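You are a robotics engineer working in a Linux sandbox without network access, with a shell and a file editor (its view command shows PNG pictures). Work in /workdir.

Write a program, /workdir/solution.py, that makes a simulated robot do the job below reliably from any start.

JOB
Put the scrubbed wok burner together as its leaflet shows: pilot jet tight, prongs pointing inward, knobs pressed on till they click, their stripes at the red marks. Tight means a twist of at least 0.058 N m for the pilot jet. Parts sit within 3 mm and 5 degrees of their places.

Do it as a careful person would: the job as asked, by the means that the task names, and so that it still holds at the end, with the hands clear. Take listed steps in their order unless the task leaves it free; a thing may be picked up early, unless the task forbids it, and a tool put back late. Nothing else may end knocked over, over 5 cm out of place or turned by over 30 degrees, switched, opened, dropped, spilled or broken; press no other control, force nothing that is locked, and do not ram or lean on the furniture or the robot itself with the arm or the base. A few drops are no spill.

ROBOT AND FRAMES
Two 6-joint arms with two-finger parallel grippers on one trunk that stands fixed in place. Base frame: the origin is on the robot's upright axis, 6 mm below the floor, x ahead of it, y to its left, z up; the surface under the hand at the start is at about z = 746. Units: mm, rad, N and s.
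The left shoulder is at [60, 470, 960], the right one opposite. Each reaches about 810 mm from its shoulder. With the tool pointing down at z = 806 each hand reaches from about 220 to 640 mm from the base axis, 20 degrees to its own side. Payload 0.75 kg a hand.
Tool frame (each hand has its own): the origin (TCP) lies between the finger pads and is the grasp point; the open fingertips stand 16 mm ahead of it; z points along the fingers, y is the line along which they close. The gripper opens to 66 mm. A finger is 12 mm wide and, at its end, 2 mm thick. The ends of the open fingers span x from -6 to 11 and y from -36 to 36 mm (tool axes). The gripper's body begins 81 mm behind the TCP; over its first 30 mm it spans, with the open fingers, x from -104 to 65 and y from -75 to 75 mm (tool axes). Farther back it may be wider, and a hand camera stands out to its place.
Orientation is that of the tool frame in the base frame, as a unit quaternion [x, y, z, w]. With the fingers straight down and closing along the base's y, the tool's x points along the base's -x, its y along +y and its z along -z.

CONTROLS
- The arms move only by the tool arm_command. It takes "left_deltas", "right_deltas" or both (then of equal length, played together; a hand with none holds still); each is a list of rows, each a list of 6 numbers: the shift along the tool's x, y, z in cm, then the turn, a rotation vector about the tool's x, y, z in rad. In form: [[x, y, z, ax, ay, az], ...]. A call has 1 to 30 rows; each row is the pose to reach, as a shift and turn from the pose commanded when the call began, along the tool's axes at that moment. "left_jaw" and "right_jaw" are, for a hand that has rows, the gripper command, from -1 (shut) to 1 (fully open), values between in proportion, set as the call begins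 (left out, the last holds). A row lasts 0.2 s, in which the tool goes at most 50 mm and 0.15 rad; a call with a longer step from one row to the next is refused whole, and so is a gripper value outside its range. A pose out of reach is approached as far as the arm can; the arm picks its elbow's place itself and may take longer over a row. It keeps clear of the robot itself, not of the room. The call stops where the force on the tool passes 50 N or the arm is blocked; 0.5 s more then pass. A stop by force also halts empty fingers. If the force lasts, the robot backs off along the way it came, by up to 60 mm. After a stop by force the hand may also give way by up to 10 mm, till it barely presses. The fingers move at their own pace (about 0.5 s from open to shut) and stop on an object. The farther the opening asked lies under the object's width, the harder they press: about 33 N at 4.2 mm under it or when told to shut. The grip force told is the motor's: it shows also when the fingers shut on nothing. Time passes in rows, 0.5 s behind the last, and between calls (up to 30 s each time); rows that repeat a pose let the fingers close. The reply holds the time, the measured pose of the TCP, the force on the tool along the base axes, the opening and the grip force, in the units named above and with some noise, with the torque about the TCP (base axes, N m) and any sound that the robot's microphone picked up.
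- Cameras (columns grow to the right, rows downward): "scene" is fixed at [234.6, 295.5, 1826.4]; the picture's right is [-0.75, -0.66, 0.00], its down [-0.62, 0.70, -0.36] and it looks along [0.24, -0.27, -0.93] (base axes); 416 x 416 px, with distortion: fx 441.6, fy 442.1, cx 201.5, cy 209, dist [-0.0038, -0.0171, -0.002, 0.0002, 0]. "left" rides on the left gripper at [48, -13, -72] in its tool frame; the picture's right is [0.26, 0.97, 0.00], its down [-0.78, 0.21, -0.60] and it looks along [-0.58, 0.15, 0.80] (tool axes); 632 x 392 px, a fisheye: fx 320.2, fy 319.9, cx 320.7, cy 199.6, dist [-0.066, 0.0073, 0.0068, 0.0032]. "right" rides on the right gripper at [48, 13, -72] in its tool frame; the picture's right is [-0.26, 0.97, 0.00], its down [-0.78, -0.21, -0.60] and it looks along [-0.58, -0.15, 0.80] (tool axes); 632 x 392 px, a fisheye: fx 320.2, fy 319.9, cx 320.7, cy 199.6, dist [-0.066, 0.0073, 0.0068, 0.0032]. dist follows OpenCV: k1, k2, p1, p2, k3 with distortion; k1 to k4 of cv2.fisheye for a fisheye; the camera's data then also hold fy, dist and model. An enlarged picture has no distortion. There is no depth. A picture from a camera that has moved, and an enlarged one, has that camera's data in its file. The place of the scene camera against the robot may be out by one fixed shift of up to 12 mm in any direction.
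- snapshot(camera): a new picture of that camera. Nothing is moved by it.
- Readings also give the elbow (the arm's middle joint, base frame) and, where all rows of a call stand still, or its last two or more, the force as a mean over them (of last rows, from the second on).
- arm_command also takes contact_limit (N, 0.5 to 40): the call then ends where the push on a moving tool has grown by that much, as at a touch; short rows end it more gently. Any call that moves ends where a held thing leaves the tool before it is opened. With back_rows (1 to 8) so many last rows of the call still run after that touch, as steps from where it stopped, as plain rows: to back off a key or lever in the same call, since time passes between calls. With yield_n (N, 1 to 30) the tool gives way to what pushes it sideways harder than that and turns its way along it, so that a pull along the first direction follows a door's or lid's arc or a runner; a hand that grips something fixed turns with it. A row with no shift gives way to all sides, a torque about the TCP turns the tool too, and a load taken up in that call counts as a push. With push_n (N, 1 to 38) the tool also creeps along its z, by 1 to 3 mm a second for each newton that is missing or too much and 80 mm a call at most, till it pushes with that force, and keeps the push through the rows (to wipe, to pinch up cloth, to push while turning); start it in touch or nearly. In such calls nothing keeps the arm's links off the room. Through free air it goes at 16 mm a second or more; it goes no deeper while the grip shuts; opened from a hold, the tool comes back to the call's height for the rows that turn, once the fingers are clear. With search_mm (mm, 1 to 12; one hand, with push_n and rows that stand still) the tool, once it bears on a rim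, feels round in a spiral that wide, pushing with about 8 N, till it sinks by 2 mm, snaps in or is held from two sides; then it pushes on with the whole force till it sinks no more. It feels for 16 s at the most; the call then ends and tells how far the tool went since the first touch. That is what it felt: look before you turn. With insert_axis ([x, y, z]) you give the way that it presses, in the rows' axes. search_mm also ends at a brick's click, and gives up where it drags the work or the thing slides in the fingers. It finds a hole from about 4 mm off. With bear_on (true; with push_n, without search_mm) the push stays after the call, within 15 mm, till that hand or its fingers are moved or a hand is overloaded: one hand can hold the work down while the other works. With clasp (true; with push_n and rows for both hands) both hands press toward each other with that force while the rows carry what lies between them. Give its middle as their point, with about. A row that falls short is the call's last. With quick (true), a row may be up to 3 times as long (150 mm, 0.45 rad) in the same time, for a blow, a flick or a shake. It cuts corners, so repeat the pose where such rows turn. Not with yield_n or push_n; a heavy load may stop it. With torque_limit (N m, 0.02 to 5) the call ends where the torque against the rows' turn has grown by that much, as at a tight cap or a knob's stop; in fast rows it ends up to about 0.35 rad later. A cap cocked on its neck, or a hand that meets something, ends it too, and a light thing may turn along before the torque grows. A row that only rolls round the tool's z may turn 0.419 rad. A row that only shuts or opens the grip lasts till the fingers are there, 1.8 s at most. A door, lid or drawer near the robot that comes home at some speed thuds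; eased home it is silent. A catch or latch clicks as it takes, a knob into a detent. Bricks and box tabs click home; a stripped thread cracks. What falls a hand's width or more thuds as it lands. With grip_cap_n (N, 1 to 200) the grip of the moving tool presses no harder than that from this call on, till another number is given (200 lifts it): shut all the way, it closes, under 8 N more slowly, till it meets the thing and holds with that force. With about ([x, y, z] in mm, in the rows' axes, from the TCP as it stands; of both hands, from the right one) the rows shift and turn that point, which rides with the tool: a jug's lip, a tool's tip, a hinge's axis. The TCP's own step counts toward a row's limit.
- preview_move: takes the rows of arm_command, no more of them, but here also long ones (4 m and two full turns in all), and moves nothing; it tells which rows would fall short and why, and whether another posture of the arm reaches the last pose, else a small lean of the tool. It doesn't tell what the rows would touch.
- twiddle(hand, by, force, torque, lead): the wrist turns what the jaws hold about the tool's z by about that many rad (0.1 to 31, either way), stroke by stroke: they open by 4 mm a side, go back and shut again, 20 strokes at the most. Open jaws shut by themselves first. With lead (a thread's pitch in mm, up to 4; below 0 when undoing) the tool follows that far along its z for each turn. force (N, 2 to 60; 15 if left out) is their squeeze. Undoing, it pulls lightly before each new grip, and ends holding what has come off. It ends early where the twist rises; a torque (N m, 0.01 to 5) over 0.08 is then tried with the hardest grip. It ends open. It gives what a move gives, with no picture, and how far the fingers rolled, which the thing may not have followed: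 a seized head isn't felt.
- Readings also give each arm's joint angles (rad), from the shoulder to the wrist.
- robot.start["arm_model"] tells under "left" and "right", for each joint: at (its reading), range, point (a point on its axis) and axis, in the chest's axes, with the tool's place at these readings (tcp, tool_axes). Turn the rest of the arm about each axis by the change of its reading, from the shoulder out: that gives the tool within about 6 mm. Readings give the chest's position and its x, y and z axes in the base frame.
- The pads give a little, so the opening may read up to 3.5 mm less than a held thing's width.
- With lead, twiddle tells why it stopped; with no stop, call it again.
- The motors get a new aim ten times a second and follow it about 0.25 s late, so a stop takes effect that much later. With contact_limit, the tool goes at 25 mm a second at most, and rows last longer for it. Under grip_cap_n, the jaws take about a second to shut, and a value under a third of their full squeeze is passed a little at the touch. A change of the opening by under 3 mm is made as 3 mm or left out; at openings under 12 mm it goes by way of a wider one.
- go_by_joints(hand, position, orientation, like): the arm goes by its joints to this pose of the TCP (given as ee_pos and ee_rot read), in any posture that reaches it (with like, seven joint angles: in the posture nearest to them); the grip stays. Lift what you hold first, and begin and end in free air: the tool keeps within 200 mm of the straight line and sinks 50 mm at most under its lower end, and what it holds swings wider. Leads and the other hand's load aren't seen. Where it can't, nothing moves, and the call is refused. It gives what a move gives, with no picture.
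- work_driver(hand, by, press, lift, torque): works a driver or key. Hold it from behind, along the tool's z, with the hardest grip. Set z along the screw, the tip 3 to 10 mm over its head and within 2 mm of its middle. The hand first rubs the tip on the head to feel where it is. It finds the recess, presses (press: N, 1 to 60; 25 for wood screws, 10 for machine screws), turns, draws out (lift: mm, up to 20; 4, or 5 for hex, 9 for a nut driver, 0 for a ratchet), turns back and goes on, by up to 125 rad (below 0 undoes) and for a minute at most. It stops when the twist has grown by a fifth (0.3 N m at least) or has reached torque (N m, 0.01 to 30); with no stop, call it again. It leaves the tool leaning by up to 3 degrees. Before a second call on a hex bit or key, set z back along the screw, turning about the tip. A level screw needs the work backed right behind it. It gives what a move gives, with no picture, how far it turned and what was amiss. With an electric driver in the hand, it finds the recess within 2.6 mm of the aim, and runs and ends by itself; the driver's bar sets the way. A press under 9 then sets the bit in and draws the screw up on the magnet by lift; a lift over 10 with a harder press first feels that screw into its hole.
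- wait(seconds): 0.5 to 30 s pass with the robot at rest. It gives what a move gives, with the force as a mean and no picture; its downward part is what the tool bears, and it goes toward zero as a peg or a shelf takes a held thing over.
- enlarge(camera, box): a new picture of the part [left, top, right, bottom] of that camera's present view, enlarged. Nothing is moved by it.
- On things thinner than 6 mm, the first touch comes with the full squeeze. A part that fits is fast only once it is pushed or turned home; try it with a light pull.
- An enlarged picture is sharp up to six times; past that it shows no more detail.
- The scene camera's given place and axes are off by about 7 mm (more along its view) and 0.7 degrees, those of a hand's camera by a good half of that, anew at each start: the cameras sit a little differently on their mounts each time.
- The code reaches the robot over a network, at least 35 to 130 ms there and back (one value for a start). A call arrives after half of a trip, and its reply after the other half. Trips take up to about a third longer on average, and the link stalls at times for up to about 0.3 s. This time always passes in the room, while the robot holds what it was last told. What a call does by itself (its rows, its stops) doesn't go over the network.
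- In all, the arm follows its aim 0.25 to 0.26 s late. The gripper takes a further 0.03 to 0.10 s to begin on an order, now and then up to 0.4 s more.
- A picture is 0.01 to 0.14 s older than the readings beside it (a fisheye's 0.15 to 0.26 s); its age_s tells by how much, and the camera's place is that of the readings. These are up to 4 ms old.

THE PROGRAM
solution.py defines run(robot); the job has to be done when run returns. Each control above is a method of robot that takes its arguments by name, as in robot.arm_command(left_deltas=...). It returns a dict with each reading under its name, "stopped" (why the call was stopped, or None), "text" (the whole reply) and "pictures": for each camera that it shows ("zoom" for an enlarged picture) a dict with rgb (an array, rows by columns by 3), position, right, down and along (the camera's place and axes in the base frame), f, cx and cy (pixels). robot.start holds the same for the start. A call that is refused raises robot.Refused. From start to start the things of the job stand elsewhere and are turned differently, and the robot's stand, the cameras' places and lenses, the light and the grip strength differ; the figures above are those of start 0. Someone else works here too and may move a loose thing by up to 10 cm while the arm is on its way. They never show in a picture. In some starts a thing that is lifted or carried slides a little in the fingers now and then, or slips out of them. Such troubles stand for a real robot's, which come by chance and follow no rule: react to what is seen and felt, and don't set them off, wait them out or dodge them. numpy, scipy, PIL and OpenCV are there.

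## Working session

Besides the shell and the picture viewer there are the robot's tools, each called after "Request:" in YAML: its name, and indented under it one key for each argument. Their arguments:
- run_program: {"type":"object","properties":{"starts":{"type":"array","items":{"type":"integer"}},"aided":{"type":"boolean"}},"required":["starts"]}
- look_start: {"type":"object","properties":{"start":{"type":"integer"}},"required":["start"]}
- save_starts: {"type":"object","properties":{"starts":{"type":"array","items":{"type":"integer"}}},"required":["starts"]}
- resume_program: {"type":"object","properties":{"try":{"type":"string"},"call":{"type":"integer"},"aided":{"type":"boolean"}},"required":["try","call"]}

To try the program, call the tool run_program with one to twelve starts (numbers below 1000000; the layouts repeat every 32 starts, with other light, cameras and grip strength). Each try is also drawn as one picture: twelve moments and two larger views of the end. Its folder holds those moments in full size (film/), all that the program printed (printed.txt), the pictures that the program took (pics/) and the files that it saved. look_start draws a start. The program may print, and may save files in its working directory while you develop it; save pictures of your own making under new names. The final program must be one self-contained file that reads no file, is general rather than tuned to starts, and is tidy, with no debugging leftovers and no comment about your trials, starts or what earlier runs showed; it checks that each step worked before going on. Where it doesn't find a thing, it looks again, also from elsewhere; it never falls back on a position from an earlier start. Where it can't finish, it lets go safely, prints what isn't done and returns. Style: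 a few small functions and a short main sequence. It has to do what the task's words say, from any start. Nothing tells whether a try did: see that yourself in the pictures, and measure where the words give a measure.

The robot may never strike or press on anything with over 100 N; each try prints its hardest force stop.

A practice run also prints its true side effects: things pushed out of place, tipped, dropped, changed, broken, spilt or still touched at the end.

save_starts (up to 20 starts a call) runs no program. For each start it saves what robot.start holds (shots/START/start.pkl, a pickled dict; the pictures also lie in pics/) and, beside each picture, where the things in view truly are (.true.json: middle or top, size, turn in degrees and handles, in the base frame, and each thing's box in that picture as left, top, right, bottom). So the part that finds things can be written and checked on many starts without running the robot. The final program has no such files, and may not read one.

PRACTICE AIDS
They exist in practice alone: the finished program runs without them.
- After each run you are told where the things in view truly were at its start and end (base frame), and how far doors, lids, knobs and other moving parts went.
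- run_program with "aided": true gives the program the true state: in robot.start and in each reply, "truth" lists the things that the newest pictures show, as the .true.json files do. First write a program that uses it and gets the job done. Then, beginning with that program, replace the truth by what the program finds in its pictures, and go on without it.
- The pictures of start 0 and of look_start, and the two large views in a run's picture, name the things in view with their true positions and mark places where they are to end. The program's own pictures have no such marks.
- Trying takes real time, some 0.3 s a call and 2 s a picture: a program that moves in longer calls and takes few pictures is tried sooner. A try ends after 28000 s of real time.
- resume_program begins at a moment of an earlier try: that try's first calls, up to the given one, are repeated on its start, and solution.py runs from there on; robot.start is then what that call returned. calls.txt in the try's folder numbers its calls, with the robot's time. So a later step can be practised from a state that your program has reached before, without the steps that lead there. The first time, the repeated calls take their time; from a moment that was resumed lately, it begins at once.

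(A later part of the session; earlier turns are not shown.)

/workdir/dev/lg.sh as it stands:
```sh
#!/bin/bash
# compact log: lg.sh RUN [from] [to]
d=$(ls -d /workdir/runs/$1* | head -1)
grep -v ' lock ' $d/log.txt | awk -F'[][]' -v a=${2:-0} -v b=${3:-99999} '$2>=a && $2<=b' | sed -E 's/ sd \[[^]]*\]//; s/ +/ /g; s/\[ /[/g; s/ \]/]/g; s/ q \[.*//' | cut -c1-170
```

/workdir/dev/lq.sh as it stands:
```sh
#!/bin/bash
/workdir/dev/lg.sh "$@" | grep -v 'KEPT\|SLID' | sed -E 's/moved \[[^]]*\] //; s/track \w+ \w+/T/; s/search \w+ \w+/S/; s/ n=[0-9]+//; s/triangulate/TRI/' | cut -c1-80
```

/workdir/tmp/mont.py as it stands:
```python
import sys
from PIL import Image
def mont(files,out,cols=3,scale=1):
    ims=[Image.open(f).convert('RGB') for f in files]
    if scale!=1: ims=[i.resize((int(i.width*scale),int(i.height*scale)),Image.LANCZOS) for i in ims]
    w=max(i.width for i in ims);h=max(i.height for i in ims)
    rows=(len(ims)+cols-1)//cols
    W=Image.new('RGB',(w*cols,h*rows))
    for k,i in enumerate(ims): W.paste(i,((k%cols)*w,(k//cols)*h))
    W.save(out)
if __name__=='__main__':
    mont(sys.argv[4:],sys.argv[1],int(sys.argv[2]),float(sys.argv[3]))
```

Request:
run_program:
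  starts: [45,35,41,43,44,46,47,48,49,50,56,59]
  aided: true

```text
start 45: the program ran to its end; ended at 1613 s after 1156 calls; force stops 0; side effects: none; picture: runs/045_start45/film.png
truly, at the start (base frame, mm): inner burner middle [563.0, -151.0, 776.0], turned 80.0 degrees; flame crown middle [685.0, -154.0, 768.0], turned 46.0 degrees; burner ring middle [743.0, -306.0, 773.0], turned 99.0 degrees; flame ring middle [581.0, -264.0, 764.0], turned -87.0 degrees; wind guard middle [632.0, 301.0, 779.0], turned 106.0 degrees; wok prong middle [467.0, 356.0, 797.0], turned -87.0 degrees; wok prong middle [470.0, 304.0, 797.0], turned -87.0 degrees; wok prong middle [472.0, 252.0, 797.0], turned -87.0 degrees; wok prong middle [475.0, 200.0, 797.0], turned -87.0 degrees; pilot jet middle [394.0, -176.0, 751.0], turned 8.0 degrees; gas knob middle [478.0, -214.0, 771.0], turned -87.0 degrees; gas knob middle [403.0, -322.0, 758.0], turned 174.0 degrees; wok burner body middle [594.0, 27.0, 788.0], turned -87.0 degrees; burner board middle [601.0, 27.0, 757.0], turned -87.0 degrees
truly, at the end (base frame, mm): inner burner middle [585.0, 16.0, 821.0], turned 23.0 degrees; flame crown middle [585.0, 15.0, 845.0], turned 85.0 degrees; burner ring middle [584.0, 17.0, 818.0], turned -42.0 degrees; flame ring middle [580.0, -264.0, 764.0], turned -87.0 degrees; wind guard middle [631.0, 301.0, 779.0], turned 106.0 degrees; wok prong middle [467.0, 356.0, 797.0], turned -87.0 degrees; wok prong middle [472.0, 252.0, 797.0], turned -87.0 degrees; wok prong middle [474.0, 200.0, 797.0], turned -87.0 degrees; pilot jet middle [520.0, 14.0, 824.0], turned 137.0 degrees; gas knob middle [477.0, -214.0, 771.0], turned -87.0 degrees; gas knob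 middle [403.0, -322.0, 758.0], turned 174.0 degrees; wok burner body middle [567.0, 16.0, 788.0], turned -87.0 degrees; burner board middle [601.0, 27.0, 757.0], turned -87.0 degrees; wok burner leaflet middle [875.0, 41.0, 877.0], turned -87.0 degrees; staff t-shirt middle [523.0, 557.0, 788.0], its own corners (two of the hem, then the upper outer ends) [[430.0, 543.0, 749.0], [533.0, 576.0, 746.0], [450.0, 423.0, 756.0], [451.0, 613.0, 745.0]], the middle of its top edge [636.0, 530.0, 749.0], 12% lying open
CUT
real 2588 s

start 35: the program ran to its end; ended at 1445 s after 1031 calls; force stops 0; side effects: none; picture: runs/045_start35/film.png
truly, at the start (base frame, mm): inner burner middle [458.0, -170.0, 773.0], turned -100.0 degrees; flame crown middle [606.0, -209.0, 765.0], turned -38.0 degrees; burner ring middle [688.0, -350.0, 770.0], turned 179.0 degrees; flame ring middle [566.0, -312.0, 761.0], turned -95.0 degrees; wind guard middle [648.0, 219.0, 776.0], turned -96.0 degrees; wok prong middle [468.0, 322.0, 794.0], turned -96.0 degrees; wok prong middle [463.0, 270.0, 794.0], turned -96.0 degrees; wok prong middle [458.0, 219.0, 794.0], turned -96.0 degrees; wok prong middle [452.0, 167.0, 794.0], turned -96.0 degrees; pilot jet middle [349.0, -171.0, 748.0], turned 166.0 degrees; gas knob middle [312.0, -195.0, 756.0], turned -95.0 degrees; gas knob middle [309.0, -269.0, 755.0], turned 150.0 degrees; wok burner body middle [544.0, -22.0, 785.0], turned -96.0 degrees; burner board middle [552.0, -23.0, 754.0], turned -96.0 degrees
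truly, at the end (base frame, mm): inner burner middle [558.0, -26.0, 818.0], turned 164.0 degrees; flame crown middle [558.0, -25.0, 842.0], turned -64.0 degrees; burner ring middle [558.0, -28.0, 815.0], turned -128.0 degrees; flame ring middle [557.0, -28.0, 832.0], turned 48.0 degrees; wind guard middle [560.0, -28.0, 821.0], turned -67.0 degrees; wok prong middle [496.0, -82.0, 839.0], turned -50.0 degrees; wok prong middle [504.0, 37.0, 839.0], turned -139.0 degrees; wok prong middle [622.0, 28.0, 839.0], turned 131.0 degrees; wok prong middle [613.0, -90.0, 839.0], turned 43.0 degrees; pilot jet middle [495.0, -22.0, 821.0], turned -101.0 degrees; gas knob middle [431.0, 33.0, 817.0], turned -95.0 degrees; gas knob middle [424.0, -67.0, 817.0], turned -94.0 degrees; folded staff t-shirt middle [412.0, 785.0, 771.0], turned -94.0 degrees; folded staff t-shirt middle [406.0, 780.0, 751.0], turned -97.0 degrees; staff t-shirt middle [553.0, 512.0, 785.0], its own corners (two of the hem, then the upper outer ends) [[458.0, 513.0, 746.0], [566.0, 530.0, 743.0], [460.0, 391.0, 753.0], [490.0, 579.0, 742.0]], the middle of its top edge [660.0, 469.0, 746.0], 12% lying open
real 2309 s

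start 41: the program ran to its end; ended at 1447 s after 1011 calls; force stops 0; side effects: none; picture: runs/045_start41/film.png
truly, at the start (base frame, mm): inner burner middle [540.0, -154.0, 781.0], turned 16.0 degrees; flame crown middle [610.0, -137.0, 772.0], turned -164.0 degrees; burner ring middle [674.0, -284.0, 777.0], turned -97.0 degrees; flame ring middle [540.0, -268.0, 769.0], turned -97.0 degrees; wind guard middle [661.0, 243.0, 784.0], turned 169.0 degrees; wok prong middle [534.0, 362.0, 802.0], turned -97.0 degrees; wok prong middle [528.0, 311.0, 802.0], turned -97.0 degrees; wok prong middle [521.0, 259.0, 802.0], turned -97.0 degrees; wok prong middle [515.0, 208.0, 802.0], turned -97.0 degrees; pilot jet middle [389.0, -169.0, 756.0], turned 31.0 degrees; gas knob middle [397.0, -228.0, 771.0], turned 42.0 degrees; gas knob middle [379.0, -302.0, 764.0], turned -69.0 degrees; wok burner body middle [602.0, 17.0, 792.0], turned -97.0 degrees
truly, at the end (base frame, mm): inner burner middle [593.0, 35.0, 826.0], turned 96.0 degrees; flame crown middle [594.0, 34.0, 849.0], turned 49.0 degrees; burner ring middle [594.0, 37.0, 822.0], turned 56.0 degrees; flame ring middle [595.0, 37.0, 840.0], turned -176.0 degrees; wind guard middle [593.0, 34.0, 829.0], turned -172.0 degrees; wok prong middle [528.0, -17.0, 847.0], turned -53.0 degrees; wok prong middle [660.0, 88.0, 847.0], turned 128.0 degrees; wok prong middle [542.0, 102.0, 847.0], turned -142.0 degrees; wok prong middle [646.0, -30.0, 847.0], turned 39.0 degrees; pilot jet middle [530.0, 43.0, 829.0], turned -8.0 degrees; gas knob middle [458.0, 1.0, 825.0], turned -95.0 degrees; gas knob middle [470.0, 101.0, 825.0], turned -98.0 degrees; folded staff t-shirt middle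 [489.0, 827.0, 778.0], turned -96.0 degrees; folded staff t-shirt middle [483.0, 822.0, 758.0], turned -98.0 degrees
real 2262 s

start 43: the program ran to its end; ended at 1510 s after 1034 calls; force stops 0; side effects: none; picture: runs/045_start43/film.png
truly, at the start (base frame, mm): inner burner middle [495.0, -215.0, 775.0], turned -94.0 degrees; flame crown middle [631.0, -255.0, 766.0], turned -71.0 degrees; burner ring middle [666.0, -399.0, 771.0], turned -23.0 degrees; flame ring middle [510.0, -428.0, 761.0], turned -13.0 degrees; wind guard middle [591.0, 196.0, 778.0], turned 169.0 degrees; wok prong middle [459.0, 289.0, 796.0], turned -94.0 degrees; wok prong middle [455.0, 237.0, 796.0], turned -94.0 degrees; wok prong middle [451.0, 185.0, 796.0], turned -94.0 degrees; wok prong middle [448.0, 133.0, 796.0], turned -94.0 degrees; pilot jet middle [379.0, -174.0, 762.0], turned -170.0 degrees; gas knob middle [375.0, -223.0, 770.0], turned -29.0 degrees; gas knob middle [442.0, -311.0, 770.0], turned -94.0 degrees; wok burner body middle [544.0, -54.0, 786.0], turned -94.0 degrees; burner board middle [552.0, -54.0, 756.0], turned -94.0 degrees
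truly, at the end (base frame, mm): inner burner middle [530.0, -47.0, 820.0], turned -167.0 degrees; flame crown middle [530.0, -47.0, 843.0], turned -119.0 degrees; burner ring middle [530.0, -49.0, 816.0], turned 55.0 degrees; flame ring middle [530.0, -49.0, 834.0], turned 154.0 degrees; wind guard middle [530.0, -49.0, 823.0], turned -171.0 degrees; wok prong middle [472.0, 12.0, 841.0], turned -136.0 degrees; wok prong middle [470.0, -107.0, 841.0], turned -46.0 degrees; wok prong middle [590.0, 9.0, 841.0], turned 134.0 degrees; wok prong middle [589.0, -109.0, 841.0], turned 44.0 degrees; pilot jet middle [466.0, -47.0, 823.0], turned -161.0 degrees; gas knob middle [398.0, -95.0, 819.0], turned -92.0 degrees; gas knob middle [400.0, 5.0, 819.0], turned -93.0 degrees; folded staff t-shirt middle [391.0, 750.0, 772.0], turned -93.0 degrees; folded staff t-shirt middle [386.0, 745.0, 752.0], turned -96.0 degrees; staff t-shirt middle [539.0, 481.0, 786.0], its own corners (two of the hem, then the upper outer ends) [[445.0, 479.0, 747.0], [551.0, 499.0, 744.0], [450.0, 358.0, 754.0], [474.0, 545.0, 744.0]], the middle of its top edge [648.0, 440.0, 747.0], 12% lying open
real 2638 s

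start 44: the program ran to its end; ended at 1344 s after 927 calls; force stops 0; side effects: none; picture: runs/045_start44/film.png
truly, at the start (base frame, mm): inner burner middle [490.0, -103.0, 774.0], turned -93.0 degrees; flame crown middle [568.0, -124.0, 765.0], turned 97.0 degrees; burner ring middle [646.0, -270.0, 770.0], turned -139.0 degrees; flame ring middle [494.0, -228.0, 762.0], turned -93.0 degrees; wind guard middle [626.0, 306.0, 777.0], turned -93.0 degrees; wok prong middle [440.0, 400.0, 795.0], turned -93.0 degrees; wok prong middle [438.0, 348.0, 795.0], turned -93.0 degrees; wok prong middle [435.0, 296.0, 795.0], turned -93.0 degrees; wok prong middle [433.0, 244.0, 795.0], turned -93.0 degrees; pilot jet middle [331.0, -40.0, 749.0], turned 3.0 degrees; gas knob middle [397.0, -169.0, 769.0], turned -93.0 degrees; gas knob middle [388.0, -290.0, 769.0], turned -132.0 degrees; wok burner body middle [535.0, 60.0, 785.0], turned -93.0 degrees; burner board middle [542.0, 60.0, 755.0], turned -93.0 degrees
truly, at the end (base frame, mm): inner burner middle [553.0, 60.0, 819.0], turned -81.0 degrees; flame crown middle [553.0, 61.0, 842.0], turned -106.0 degrees; burner ring middle [552.0, 58.0, 815.0], turned -153.0 degrees; flame ring middle [552.0, 58.0, 833.0], turned -178.0 degrees; wind guard middle [553.0, 58.0, 822.0], turned 159.0 degrees; wok prong middle [610.0, -2.0, 840.0], turned 42.0 degrees; wok prong middle [496.0, 121.0, 840.0], turned -138.0 degrees; wok prong middle [491.0, 2.0, 840.0], turned -48.0 degrees; wok prong middle [615.0, 115.0, 840.0], turned 132.0 degrees; pilot jet middle [488.0, 62.0, 822.0], turned 23.0 degrees; gas knob middle [419.0, 15.0, 818.0], turned -92.0 degrees; gas knob middle [424.0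, 115.0, 818.0], turned -92.0 degrees; staff t-shirt middle [515.0, 594.0, 786.0], its own corners (two of the hem, then the upper outer ends) [[421.0, 589.0, 746.0], [527.0, 613.0, 744.0], [429.0, 468.0, 754.0], [449.0, 657.0, 743.0]], the middle of its top edge [625.0, 556.0, 747.0], 12% lying open
real 2226 s

start 46: the program ran to its end; ended at 1285 s after 922 calls; force stops 0; side effects: none; picture: runs/045_start46/film.png
truly, at the start (base frame, mm): inner burner middle [472.0, -90.0, 770.0], turned -129.0 degrees; flame crown middle [685.0, -108.0, 762.0], turned 162.0 degrees; burner ring middle [696.0, -275.0, 767.0], turned -70.0 degrees; flame ring middle [557.0, -213.0, 758.0], turned -85.0 degrees; wind guard middle [567.0, 350.0, 773.0], turned -89.0 degrees; wok prong middle [416.0, 401.0, 791.0], turned -85.0 degrees; wok prong middle [421.0, 349.0, 791.0], turned -85.0 degrees; wok prong middle [426.0, 297.0, 791.0], turned -85.0 degrees; wok prong middle [431.0, 246.0, 791.0], turned -85.0 degrees; pilot jet middle [387.0, -114.0, 745.0], turned -100.0 degrees; gas knob middle [426.0, -222.0, 765.0], turned 174.0 degrees; gas knob middle [413.0, -299.0, 759.0], turned 23.0 degrees; wok burner body middle [557.0, 78.0, 782.0], turned -85.0 degrees; burner board middle [565.0, 79.0, 751.0], turned -85.0 degrees
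truly, at the end (base frame, mm): inner burner middle [575.0, 78.0, 815.0], turned -99.0 degrees; flame crown middle [574.0, 78.0, 839.0], turned 96.0 degrees; burner ring middle [576.0, 81.0, 812.0], turned 50.0 degrees; flame ring middle [576.0, 81.0, 829.0], turned -55.0 degrees; wind guard middle [574.0, 78.0, 818.0], turned 123.0 degrees; wok prong middle [522.0, 15.0, 836.0], turned -40.0 degrees; wok prong middle [510.0, 133.0, 836.0], turned -128.0 degrees; wok prong middle [640.0, 26.0, 836.0], turned 49.0 degrees; wok prong middle [629.0, 144.0, 836.0], turned 140.0 degrees; pilot jet middle [511.0, 73.0, 818.0], turned 75.0 degrees; gas knob middle [440.0, 117.0, 814.0], turned -86.0 degrees; gas knob middle [449.0, 17.0, 814.0], turned -83.0 degrees; staff t-shirt middle [463.0, 604.0, 782.0], its own corners (two of the hem, then the upper outer ends) [[370.0, 586.0, 743.0], [472.0, 624.0, 740.0], [396.0, 467.0, 750.0], [389.0, 657.0, 739.0]], the middle of its top edge [577.0, 582.0, 743.0], 12% lying open
real 2072 s

start 47: the program ran to its end; ended at 1464 s after 1052 calls; force stops 0; side effects: none; picture: runs/045_start47/film.png
truly, at the start (base frame, mm): inner burner middle [525.0, -125.0, 773.0], turned -91.0 degrees; flame crown middle [607.0, -144.0, 764.0], turned 170.0 degrees; burner ring middle [694.0, -336.0, 769.0], turned -141.0 degrees; flame ring middle [534.0, -250.0, 761.0], turned -91.0 degrees; wind guard middle [647.0, 289.0, 776.0], turned -91.0 degrees; wok prong middle [458.0, 376.0, 794.0], turned -91.0 degrees; wok prong middle [457.0, 324.0, 794.0], turned -91.0 degrees; wok prong middle [457.0, 272.0, 794.0], turned -91.0 degrees; wok prong middle [456.0, 220.0, 794.0], turned -91.0 degrees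; pilot jet middle [339.0, -165.0, 748.0], turned 133.0 degrees; gas knob middle [411.0, -195.0, 768.0], turned -97.0 degrees; gas knob middle [401.0, -265.0, 768.0], turned -75.0 degrees; wok burner body middle [564.0, 40.0, 784.0], turned -91.0 degrees; burner board middle [572.0, 40.0, 754.0], turned -91.0 degrees
truly, at the end (base frame, mm): inner burner middle [558.0, 58.0, 818.0], turned -144.0 degrees; flame crown middle [558.0, 57.0, 841.0], turned -25.0 degrees; burner ring middle [559.0, 60.0, 814.0], turned -170.0 degrees; flame ring middle [558.0, 59.0, 832.0], turned 18.0 degrees; wind guard middle [560.0, 59.0, 821.0], turned -31.0 degrees; wok prong middle [500.0, 118.0, 839.0], turned -134.0 degrees; wok prong middle [619.0, 0.0, 839.0], turned 45.0 degrees; wok prong middle [500.0, 0.0, 839.0], turned -44.0 degrees; wok prong middle [618.0, 119.0, 839.0], turned 136.0 degrees; pilot jet middle [495.0, 58.0, 821.0], turned -168.0 degrees; gas knob middle [429.0, 8.0, 817.0], turned -91.0 degrees; gas knob middle [427.0, 108.0, 817.0], turned -90.0 degrees; staff t-shirt middle [526.0, 573.0, 784.0], its own corners (two of the hem, then the upper outer ends) [[432.0, 565.0, 745.0], [537.0, 592.0, 742.0], [445.0, 444.0, 752.0], [458.0, 633.0, 742.0]], the middle of its top edge [637.0, 539.0, 746.0], 12% lying open
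real 2313 s

start 48: the program ran to its end; ended at 1728 s after 1132 calls; force stops 0; side effects: none; picture: runs/045_start48/film.png
truly, at the start (base frame, mm): inner burner middle [494.0, -168.0, 773.0], turned -164.0 degrees; flame crown middle [587.0, -161.0, 764.0], turned 97.0 degrees; burner ring middle [705.0, -319.0, 769.0], turned 147.0 degrees; flame ring middle [533.0, -275.0, 761.0], turned -90.0 degrees; wind guard middle [596.0, 267.0, 776.0], turned -180.0 degrees; wok prong middle [456.0, 351.0, 794.0], turned -90.0 degrees; wok prong middle [456.0, 299.0, 794.0], turned -90.0 degrees; wok prong middle [455.0, 247.0, 794.0], turned -90.0 degrees; wok prong middle [455.0, 195.0, 794.0], turned -90.0 degrees; pilot jet middle [367.0, -190.0, 748.0], turned 24.0 degrees; gas knob middle [338.0, -288.0, 756.0], turned 165.0 degrees; gas knob middle [416.0, -335.0, 768.0], turned 93.0 degrees; wok burner body middle [563.0, 15.0, 784.0], turned -90.0 degrees; burner board middle [571.0, 15.0, 754.0], turned -90.0 degrees
truly, at the end (base frame, mm): inner burner middle [580.0, 16.0, 818.0], turned -90.0 degrees; flame crown middle [580.0, 15.0, 841.0], turned 39.0 degrees; burner ring middle [578.0, 16.0, 814.0], turned 103.0 degrees; flame ring middle [577.0, 16.0, 832.0], turned -173.0 degrees; wind guard middle [580.0, 16.0, 821.0], turned 125.0 degrees; wok prong middle [519.0, -41.0, 839.0], turned -43.0 degrees; wok prong middle [522.0, 77.0, 839.0], turned -136.0 degrees; wok prong middle [637.0, -44.0, 839.0], turned 44.0 degrees; wok prong middle [640.0, 74.0, 839.0], turned 135.0 degrees; pilot jet middle [515.0, 18.0, 821.0], turned -165.0 degrees; gas knob middle [449.0, 69.0, 817.0], turned -91.0 degrees; gas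 knob middle [447.0, -31.0, 817.0], turned -91.0 degrees; staff t-shirt middle [524.0, 548.0, 785.0], its own corners (two of the hem, then the upper outer ends) [[430.0, 540.0, 745.0], [535.0, 567.0, 743.0], [442.0, 419.0, 753.0], [455.0, 608.0, 742.0]], the middle of its top edge [635.0, 515.0, 746.0], 12% lying open
real 2757 s

start 49: the program ran to its end; ended at 1628 s after 1181 calls; force stops 0; side effects: none; picture: runs/045_start49/film.png
truly, at the start (base frame, mm): inner burner middle [540.0, -101.0, 765.0], turned -87.0 degrees; flame crown middle [661.0, -88.0, 757.0], turned 175.0 degrees; burner ring middle [699.0, -267.0, 762.0], turned -170.0 degrees; flame ring middle [556.0, -225.0, 753.0], turned -87.0 degrees; wind guard middle [634.0, 320.0, 768.0], turned -87.0 degrees; wok prong middle [441.0, 395.0, 786.0], turned -87.0 degrees; wok prong middle [443.0, 343.0, 786.0], turned -87.0 degrees; wok prong middle [446.0, 291.0, 786.0], turned -87.0 degrees; wok prong middle [449.0, 239.0, 786.0], turned -87.0 degrees; pilot jet middle [373.0, -87.0, 741.0], turned 72.0 degrees; gas knob middle [406.0, -186.0, 755.0], turned -165.0 degrees; gas knob middle [408.0, -315.0, 754.0], turned 58.0 degrees; wok burner body middle [568.0, 66.0, 777.0], turned -87.0 degrees; burner board middle [576.0, 66.0, 746.0], turned -87.0 degrees
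truly, at the end (base frame, mm): inner burner middle [561.0, 86.0, 810.0], turned 120.0 degrees; flame crown middle [561.0, 86.0, 834.0], turned 128.0 degrees; burner ring middle [560.0, 89.0, 807.0], turned -18.0 degrees; flame ring middle [559.0, 90.0, 824.0], turned -90.0 degrees; wind guard middle [562.0, 86.0, 813.0], turned -74.0 degrees; wok prong middle [506.0, 23.0, 831.0], turned -40.0 degrees; wok prong middle [497.0, 141.0, 831.0], turned -131.0 degrees; wok prong middle [625.0, 33.0, 831.0], turned 47.0 degrees; wok prong middle [615.0, 151.0, 831.0], turned 139.0 degrees; pilot jet middle [497.0, 82.0, 813.0], turned 178.0 degrees; gas knob middle [434.0, 27.0, 809.0], turned -85.0 degrees; gas knob middle [426.0, 127.0, 809.0], turned -87.0 degrees; staff t-shirt middle [496.0, 595.0, 777.0], its own corners (two of the hem, then the upper outer ends) [[403.0, 582.0, 738.0], [506.0, 615.0, 735.0], [423.0, 462.0, 745.0], [424.0, 651.0, 734.0]], the middle of its top edge [609.0, 569.0, 738.0], 12% lying open; folded staff t-shirt middle [311.0, 838.0, 743.0], turned -88.0 degrees
real 2779 s

start 50: the program ran to its end; ended at 1189 s after 853 calls; force stops 0; side effects: none; picture: runs/045_start50/film.png
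truly, at the start (base frame, mm): inner burner middle [464.0, -200.0, 778.0], turned 83.0 degrees; flame crown middle [662.0, -222.0, 769.0], turned -129.0 degrees; burner ring middle [648.0, -391.0, 774.0], turned -5.0 degrees; flame ring middle [491.0, -335.0, 766.0], turned -94.0 degrees; wind guard middle [632.0, 197.0, 781.0], turned -94.0 degrees; wok prong middle [448.0, 294.0, 799.0], turned -94.0 degrees; wok prong middle [445.0, 242.0, 799.0], turned -94.0 degrees; wok prong middle [441.0, 190.0, 799.0], turned -94.0 degrees; wok prong middle [438.0, 138.0, 799.0], turned -94.0 degrees; pilot jet middle [322.0, -112.0, 753.0], turned -36.0 degrees; gas knob middle [367.0, -236.0, 773.0], turned -1.0 degrees; gas knob middle [330.0, -370.0, 761.0], turned -138.0 degrees; wok burner body middle [537.0, -47.0, 789.0], turned -94.0 degrees; burner board middle [544.0, -48.0, 759.0], turned -94.0 degrees
truly, at the end (base frame, mm): inner burner middle [553.0, -49.0, 823.0], turned 8.0 degrees; flame crown middle [553.0, -48.0, 846.0], turned -108.0 degrees; burner ring middle [553.0, -51.0, 819.0], turned 81.0 degrees; flame ring middle [552.0, -52.0, 837.0], turned 103.0 degrees; wind guard middle [553.0, -49.0, 826.0], turned -68.0 degrees; wok prong middle [491.0, -106.0, 844.0], turned -48.0 degrees; wok prong middle [496.0, 12.0, 844.0], turned -138.0 degrees; wok prong middle [615.0, 5.0, 844.0], turned 132.0 degrees; wok prong middle [609.0, -112.0, 844.0], turned 42.0 degrees; pilot jet middle [488.0, -47.0, 826.0], turned -125.0 degrees; gas knob middle [424.0, 7.0, 822.0], turned -92.0 degrees; gas knob middle [419.0, -93.0, 822.0], turned -93.0 degrees; staff t-shirt middle [526.0, 487.0, 790.0], its own corners (two of the hem, then the upper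 outer ends) [[432.0, 484.0, 750.0], [538.0, 505.0, 748.0], [438.0, 363.0, 758.0], [461.0, 551.0, 747.0]], the middle of its top edge [635.0, 447.0, 751.0], 12% lying open
real 1925 s

start 56: the program ran to its end; ended at 1450 s after 1036 calls; force stops 0; side effects: none; picture: runs/045_start56/film.png
truly, at the start (base frame, mm): inner burner middle [495.0, -64.0, 763.0], turned -87.0 degrees; flame crown middle [624.0, -57.0, 755.0], turned 56.0 degrees; burner ring middle [689.0, -193.0, 760.0], turned -176.0 degrees; flame ring middle [519.0, -236.0, 751.0], turned 97.0 degrees; wind guard middle [567.0, 360.0, 766.0], turned 168.0 degrees; wok prong middle [394.0, 431.0, 784.0], turned -87.0 degrees; wok prong middle [397.0, 379.0, 784.0], turned -87.0 degrees; wok prong middle [400.0, 327.0, 784.0], turned -87.0 degrees; wok prong middle [403.0, 275.0, 784.0], turned -87.0 degrees; pilot jet middle [342.0, -96.0, 739.0], turned 24.0 degrees; gas knob middle [336.0, -164.0, 746.0], turned -155.0 degrees; gas knob middle [355.0, -285.0, 746.0], turned -145.0 degrees; wok burner body middle [523.0, 103.0, 775.0], turned -87.0 degrees; burner board middle [531.0, 103.0, 744.0], turned -87.0 degrees
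truly, at the end (base frame, mm): inner burner middle [541.0, 103.0, 808.0], turned 142.0 degrees; flame crown middle [542.0, 103.0, 832.0], turned -159.0 degrees; burner ring middle [540.0, 104.0, 805.0], turned -41.0 degrees; flame ring middle [539.0, 104.0, 822.0], turned -102.0 degrees; wind guard middle [540.0, 104.0, 811.0], turned -165.0 degrees; wok prong middle [477.0, 159.0, 829.0], turned -132.0 degrees; wok prong middle [485.0, 41.0, 829.0], turned -42.0 degrees; wok prong middle [604.0, 48.0, 829.0], turned 48.0 degrees; wok prong middle [597.0, 166.0, 829.0], turned 138.0 degrees; pilot jet middle [477.0, 100.0, 811.0], turned -147.0 degrees; gas knob middle [407.0, 146.0, 807.0], turned -87.0 degrees; gas knob middle [413.0, 46.0, 807.0], turned -86.0 degrees; staff t-shirt middle [448.0, 632.0, 775.0], its own corners (two of the hem, then the upper outer ends) [[354.0, 618.0, 736.0], [458.0, 652.0, 733.0], [375.0, 498.0, 743.0], [375.0, 688.0, 732.0]], the middle of its top edge [561.0, 606.0, 736.0], 12% lying open
real 2195 s

start 59: the program ran to its end; ended at 1689 s after 1242 calls; force stops 0; side effects: none; picture: runs/045_start59/film.png
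truly, at the start (base frame, mm): inner burner middle [583.0, -271.0, 764.0], turned -93.0 degrees; flame crown middle [724.0, -293.0, 756.0], turned 63.0 degrees; burner ring middle [772.0, -422.0, 761.0], turned 86.0 degrees; flame ring middle [597.0, -364.0, 752.0], turned -4.0 degrees; wind guard middle [682.0, 146.0, 767.0], turned 74.0 degrees; wok prong middle [538.0, 233.0, 785.0], turned -93.0 degrees; wok prong middle [535.0, 181.0, 785.0], turned -93.0 degrees; wok prong middle [532.0, 129.0, 785.0], turned -93.0 degrees; wok prong middle [530.0, 77.0, 785.0], turned -93.0 degrees; pilot jet middle [443.0, -301.0, 740.0], turned -67.0 degrees; gas knob middle [489.0, -377.0, 759.0], turned 69.0 degrees; gas knob middle [416.0, -392.0, 747.0], turned -101.0 degrees; wok burner body middle [630.0, -108.0, 776.0], turned -93.0 degrees; burner board middle [637.0, -108.0, 745.0], turned -93.0 degrees
truly, at the end (base frame, mm): inner burner middle [619.0, -106.0, 809.0], turned -177.0 degrees; flame crown middle [620.0, -105.0, 833.0], turned 74.0 degrees; burner ring middle [619.0, -108.0, 806.0], turned 96.0 degrees; flame ring middle [619.0, -107.0, 823.0], turned 91.0 degrees; wind guard middle [619.0, -106.0, 812.0], turned 122.0 degrees; wok prong middle [562.0, -44.0, 830.0], turned -138.0 degrees; wok prong middle [556.0, -162.0, 830.0], turned -48.0 degrees; wok prong middle [675.0, -169.0, 830.0], turned 42.0 degrees; wok prong middle [681.0, -51.0, 830.0], turned 133.0 degrees; pilot jet middle [555.0, -103.0, 812.0], turned -172.0 degrees; gas knob middle [490.0, -50.0, 808.0], turned -92.0 degrees; gas knob middle [485.0, -150.0, 808.0], turned -94.0 degrees; folded staff t-shirt middle [462.0, 693.0, 762.0], turned -92.0 degrees; folded staff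 t-shirt middle [456.0, 687.0, 742.0], turned -94.0 degrees
real 2867 s
```

```bash
cd /workdir; python3 dev/br.py 045 | sed -E 's/\?{4,}/?../g; s/\|C@[0-9]+ \|F@[0-9]+ (\|P@[0-9]+ ){4}end.*//'
```

```text
35: |J@58 R90u#> R65u+ T16 |I@242 R30u+ |C@296 R30u+ |R@340 R25u+ |F@397 R25u+ |G@443 L30u+ |P@489 L45u=+ |P@549 L15d>+ R35d=+ |P@665 L40d=+ |P@720 L15d+ |K@779 R10u> L10u+* |K@864 R130u=> R80u=> R10u*+ |C@978 |F@981 |P@982 |P@985 |P@990 L45u= |P@1024 end@1027
41: |J@55 drag R50u+ T16 |I@228 R50u+ |C@273 R20u> L35u+ |R@369 R15u> L25u+ |F@474 R40u+ |G@510 L30u+ |P@553 L45u=+ |P@611 L15d>+ R55d=+ |P@745 L35d=+ |P@798 L15d+ |K@862 R10u> L10u+* |K@944 R45u+* 
43: |J@56 drag R55u+ T14 !!stopped_in_row_13_right_hand_t !was_stopped@215 T3 |I@255 R20u !longer_there@264? R20u+ |C@326 R20u+ |R@375 R15u+ |F@415 R15u+ |G@450 L30u+ |P@502 L40d=-+ |P@583 L15d>+ R25d=+ |P@712 L45u=+ R5d R5d |P@851 L15d+ |K@905 R10u+* |K@949 R5u-+* 
44: |J@58 R55u+ T16 |I@206 R10u> !longer_there@217? L25u+ |C@291 R10u> L20u+ |R@369 R10u> L20u+ |F@461 R40u+ |G@498 L10u+ |P@556 L30d=+ |P@608 L45u+ |P@670 L20d=+ |P@730 L0d+ |K@786 R10u> L10u+* |K@862 R15u*+ 
45: |J@63 drag drag R50u-+ T15 |I@277 R40u+ |C@334 R40u+ |R@375 R35u# drag R15u>? L25u !!stopped_in_row_29_left_hand_th !was_stopped@462?.. L25u+?.. !be_found@718?.. !be_found@828?.. !be_found@926?.. !be_found@1024?.. !be_found@1122?.. !of_reach@1156 end@1156
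46: |J@56 R55u+ T16 |I@205 L35u+ |C@255 R45u> L25u+ |R@335 R25u>? L20u+ |F@426 R10u> L20u+ |G@500 L10u+ |P@552 L25d=+ |P@607 L45d+ |P@663 L25d=+ |P@722 L0d+ |K@777 R10u> L10u+* |K@855 R35u+* 
47: |J@86 drag R55u+ T16 |I@253 R10u>? L25u+ |C@347 R20u> L25u+ |R@436 R15u>? L20u+ |F@544 R40u+ |G@581 L10u !longer_there@590? L10u+ |P@647 L30d=+ |P@699 L45d--+ |P@798 L25d=+ |P@850 L0d+ |K@907 R10u> L10u-+* |K@993 R15u+* 
48: |J@55 R65u+ T15 |I@198 R45u+ |C@248 R40u !!stopped_in_row_6_right_hand_th !was_stopped@269?? R40u+ |R@318 R20u> L25u+ |F@396 R35u+ |G@433 L25u !longer_there@442? L25u+ |P@504 L40d=-+ L45u= |P@627 L10d>+ R45u=+ |P@736 L35d=+ |P@791 L10d+ L20d !!stopped_in_row_4_left_hand_the !was_stopped@875?.. L30d+ |K@983 R10u> L10u+* |K@1060 R10u+* 
49: |J@56 drag R80d>? R50u+ T15 |I@254 R10u>? L20u+ |C@340 R40u> L20u+ |R@419 R25u>? L15u+ |F@506 R10u> L15u+ |G@581 L10u---- !of_reach@699?? L10u+ |P@783 L25d=+ |P@835 L40d+ |P@895 L20d=+ R30d |P@978 L0d+ |K@1031 R25u> L5u+* |K@1112 R25u+* 
50: |J@56 R85d>? R45u+ T16 |I@236 R25u+ |C@287 R25u+ |R@324 R20u+ |F@369 R20u+ |G@402 L35u+ |P@453 L45u=+ |P@508 L15d>+ R30d=+ |P@611 L45d=+ |P@677 L20d+ |K@733 R15u+* |K@789 R5u+* 
56: |J@61 R65u+ T13 !!_left_hand_out_of_reach_approa !was_stopped@195 T3 |I@237 R10u> L15u+ |C@333 R35u> L15u+ |R@417 R25u>? L10u+ |F@508 R10u> !longer_there@517? R10u> L5u+ |G@601 L10u+ |P@641 L15d=+ |P@693 L35d-+ |P@765 L15d=+ |P@819 L0d+ |K@872 R10u> L10u+* |K@970 R25u+* 
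59: |J@58 drag drag R85d>? R50u+ T16 |I@273 R30u+ |C@324 R35u+ |R@365 R40u# drag R25u+ |F@429 R25u+ |G@464 L35u> R20u+ |P@561 L40d>+ R30d=>+ R50d+ |P@728 L40d>+? R30d=>+ R35d=+ |P@885 L40d>+ R30d=>+ R10u=+ |P@1042 L40d+ R30d= |K@1138 R15u+* |K@1180 R5u+* 
```

```bash
cd /workdir; dev/lq.sh 045_start45 450 700 | grep -v 'lock\|lower\|jaws' | cut -c1-78 | awk '!/ S (none|0\.[0-3])/' | head -50; cd runs/045_start45; python3 ../../tmp/mont.py ../../tmp/b.png 3 .8 $(for n in $(grep 'track burner ring' log.txt | sed -E 's/^\[([0-9]+)\].*/\1/' | awk '$1>450 && $1<700' | sed -n '2p;3p;8p;11p;12p;13p'); do printf 'o%04d.jpg ' $n; done)
```

```text
[456] carry burner ring left slant 25 up w 22 op 22.4 cost 1.2 last [0. 0. -0.
[460] T 0.68 at [-264.3 23. -32.7] t12.3 truth[-0.7 2.5 1.6] t13
[461] !! stopped in row 29 (left hand): the held thing left the tool; the comm
[462] MISHAP the left arm was stopped
[472] T 0.15 at [-120. -42.3 82.8] t9.5 truth[-169.6 1.2 -139.1] t180
[472] rethink False
[474] S 0.40 [-290.1 -39.1 -53.] t5 truth[-1.8 1.5 -3.5] t180
[490] S 0.47 [-26.9 -268.1 -28.4] t1 truth[-264. 229.5 -28.1] t180
[497] T 0.29 at [-4.5 0.4 -12.4] t8.1 truth[-287.2 -41.3 -44.] t180
[499] S 0.46 [-290. -70.4 -41.3] t19 truth[3.8 34.2 -14.3] t180
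[514] S 0.50 [-27.3 -268.2 -28.4] t1 truth[-263.9 229.5 -28.1] t180
[532] S 0.59 [-289.8 -38.8 -53.2] t4 truth[-0.8 1.1 -3.3] t180
[533] S 0.45 [-53.9 -262.8 -28.1] t2 truth[-237.6 224.5 -28.4] t180
[542] T 0.46 at [-289.6 -40.1 -52.8] t4.6 truth[-0. 1.2 -3.6] t180
[542] S 0.50 [-290.5 -39.9 -50.9] t1 truth[-0.2 1.2 -5.6] t180
[542] rethink False
[542] seated False [292.3 -52.8 4.6 0.]
[542] pick burner ring left slant 25 up w 22 op 65.9 cost 1.2 last [-0. -0. -0
[548] T 0.60 at [-290.1 -40.3 -51.9] t2.8 truth[-0.9 2.3 -4.6] t180
[573] carry burner ring left slant 25 up w 22 op 20.8 cost 1.2 last [-0. -0. -
[580] T 0.39 at [-320.7 22.8 -19.7] t5.6 truth[0.5 1.4 -6.7] t178
[583] T 0.37 at [-321.5 24.3 -20.3] t1.9 truth[0.2 0.2 -6.2] t178
[583] TRI [-321.5 24.3 -20.3] t1.9 truth[0.2 0.2 -6.2] t178
[584] T 0.35 at [-320.5 22.7 -19.1] t5.5 truth[0.3 1.5 -7.3] t178
[585] T 0.35 at [-321.7 24.3 -20.2] t1.8 truth[0.4 0.2 -6.3] t178
[585] TRI [-320.5 22.7 -19.1] t5.5 truth[0.3 1.5 -7.3] t178
[590] T 0.45 at [1.5 1.5 82.2] t8.7 truth[2.6 0.5 -8.6] t170
[593] T 0.54 at [2.8 1.2 80.6] t9.8 truth[1.5 -0.2 -6.9] t170
[593] TRI [2.6 1.1 80.7] t9.9 truth[1.6 -0.2 -7.] t170
[595] T 0.47 at [-0.2 2.2 66.3] t6.6 truth[1.7 1.4 -8.7] t173
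[596] T 0.53 at [0.9 2. 64.9] t7.2 truth[0.8 0.6 -7.2] t173
[596] TRI [0.9 2.1 64.8] t7.3 truth[0.8 0.4 -7.2] t173
[607] T 0.43 at [-1.5 0.1 13.3] t6.5 truth[1.9 0.2 -8.7] t172
[610] T 0.35 at [-0.1 -0.8 12.] t7.6 truth[0.6 0. -7.3] t172
[610] TRI [-0.1 -0.8 12.] t7.6 truth[0.6 0. -7.3] t172
[611] T 0.45 at [-1. 0.6 14.5] t5.4 truth[1. -0.2 -9.9] t172
[612] T 0.36 at [-0.1 -0.4 11.7] t7.6 truth[0.6 -0.4 -7.1] t172
[612] TRI [-0.1 -0.4 11.7] t7.6 truth[0.6 -0.4 -7.1] t172
[612] insert True [0.8 12. 0.6 0.]
[615] T 0.55 at [0.5 -1.8 3.2] t4.6 truth[-0.6 0.6 -2.6] t180
[615] seated False [1.8 3.2 4.6 0.]
[618] T 0.51 at [1. -0.8 5.8] t0.3 truth[-1.5 0.8 -5.3] t180
[618] seated False [1.3 5.8 0.3 0.]
[619] T 0.39 at [0. 0. 6.9] t0.1 truth[-0.5 0.1 -6.4] t180
[638] S 0.49 [-27.3 -268.3 -28.4] t1 truth[26.6 268.4 28.9] t180
[644] T 0.38 at [0.2 -0.9 6.6] t0.2 truth[-0.6 0.9 -6.1] t180
[661] S 0.49 [-27.2 -268.2 -28.4] t1 truth[26.5 268.4 28.9] t180
[672] S 0.52 [165.2 -305.8 -28.1] t37 truth[-175.6 305.8 31.9] t180
[679] S 0.40 [-51.2 -264.2 -28.7] t1 truth[51.1 264.2 29.2] t180
```

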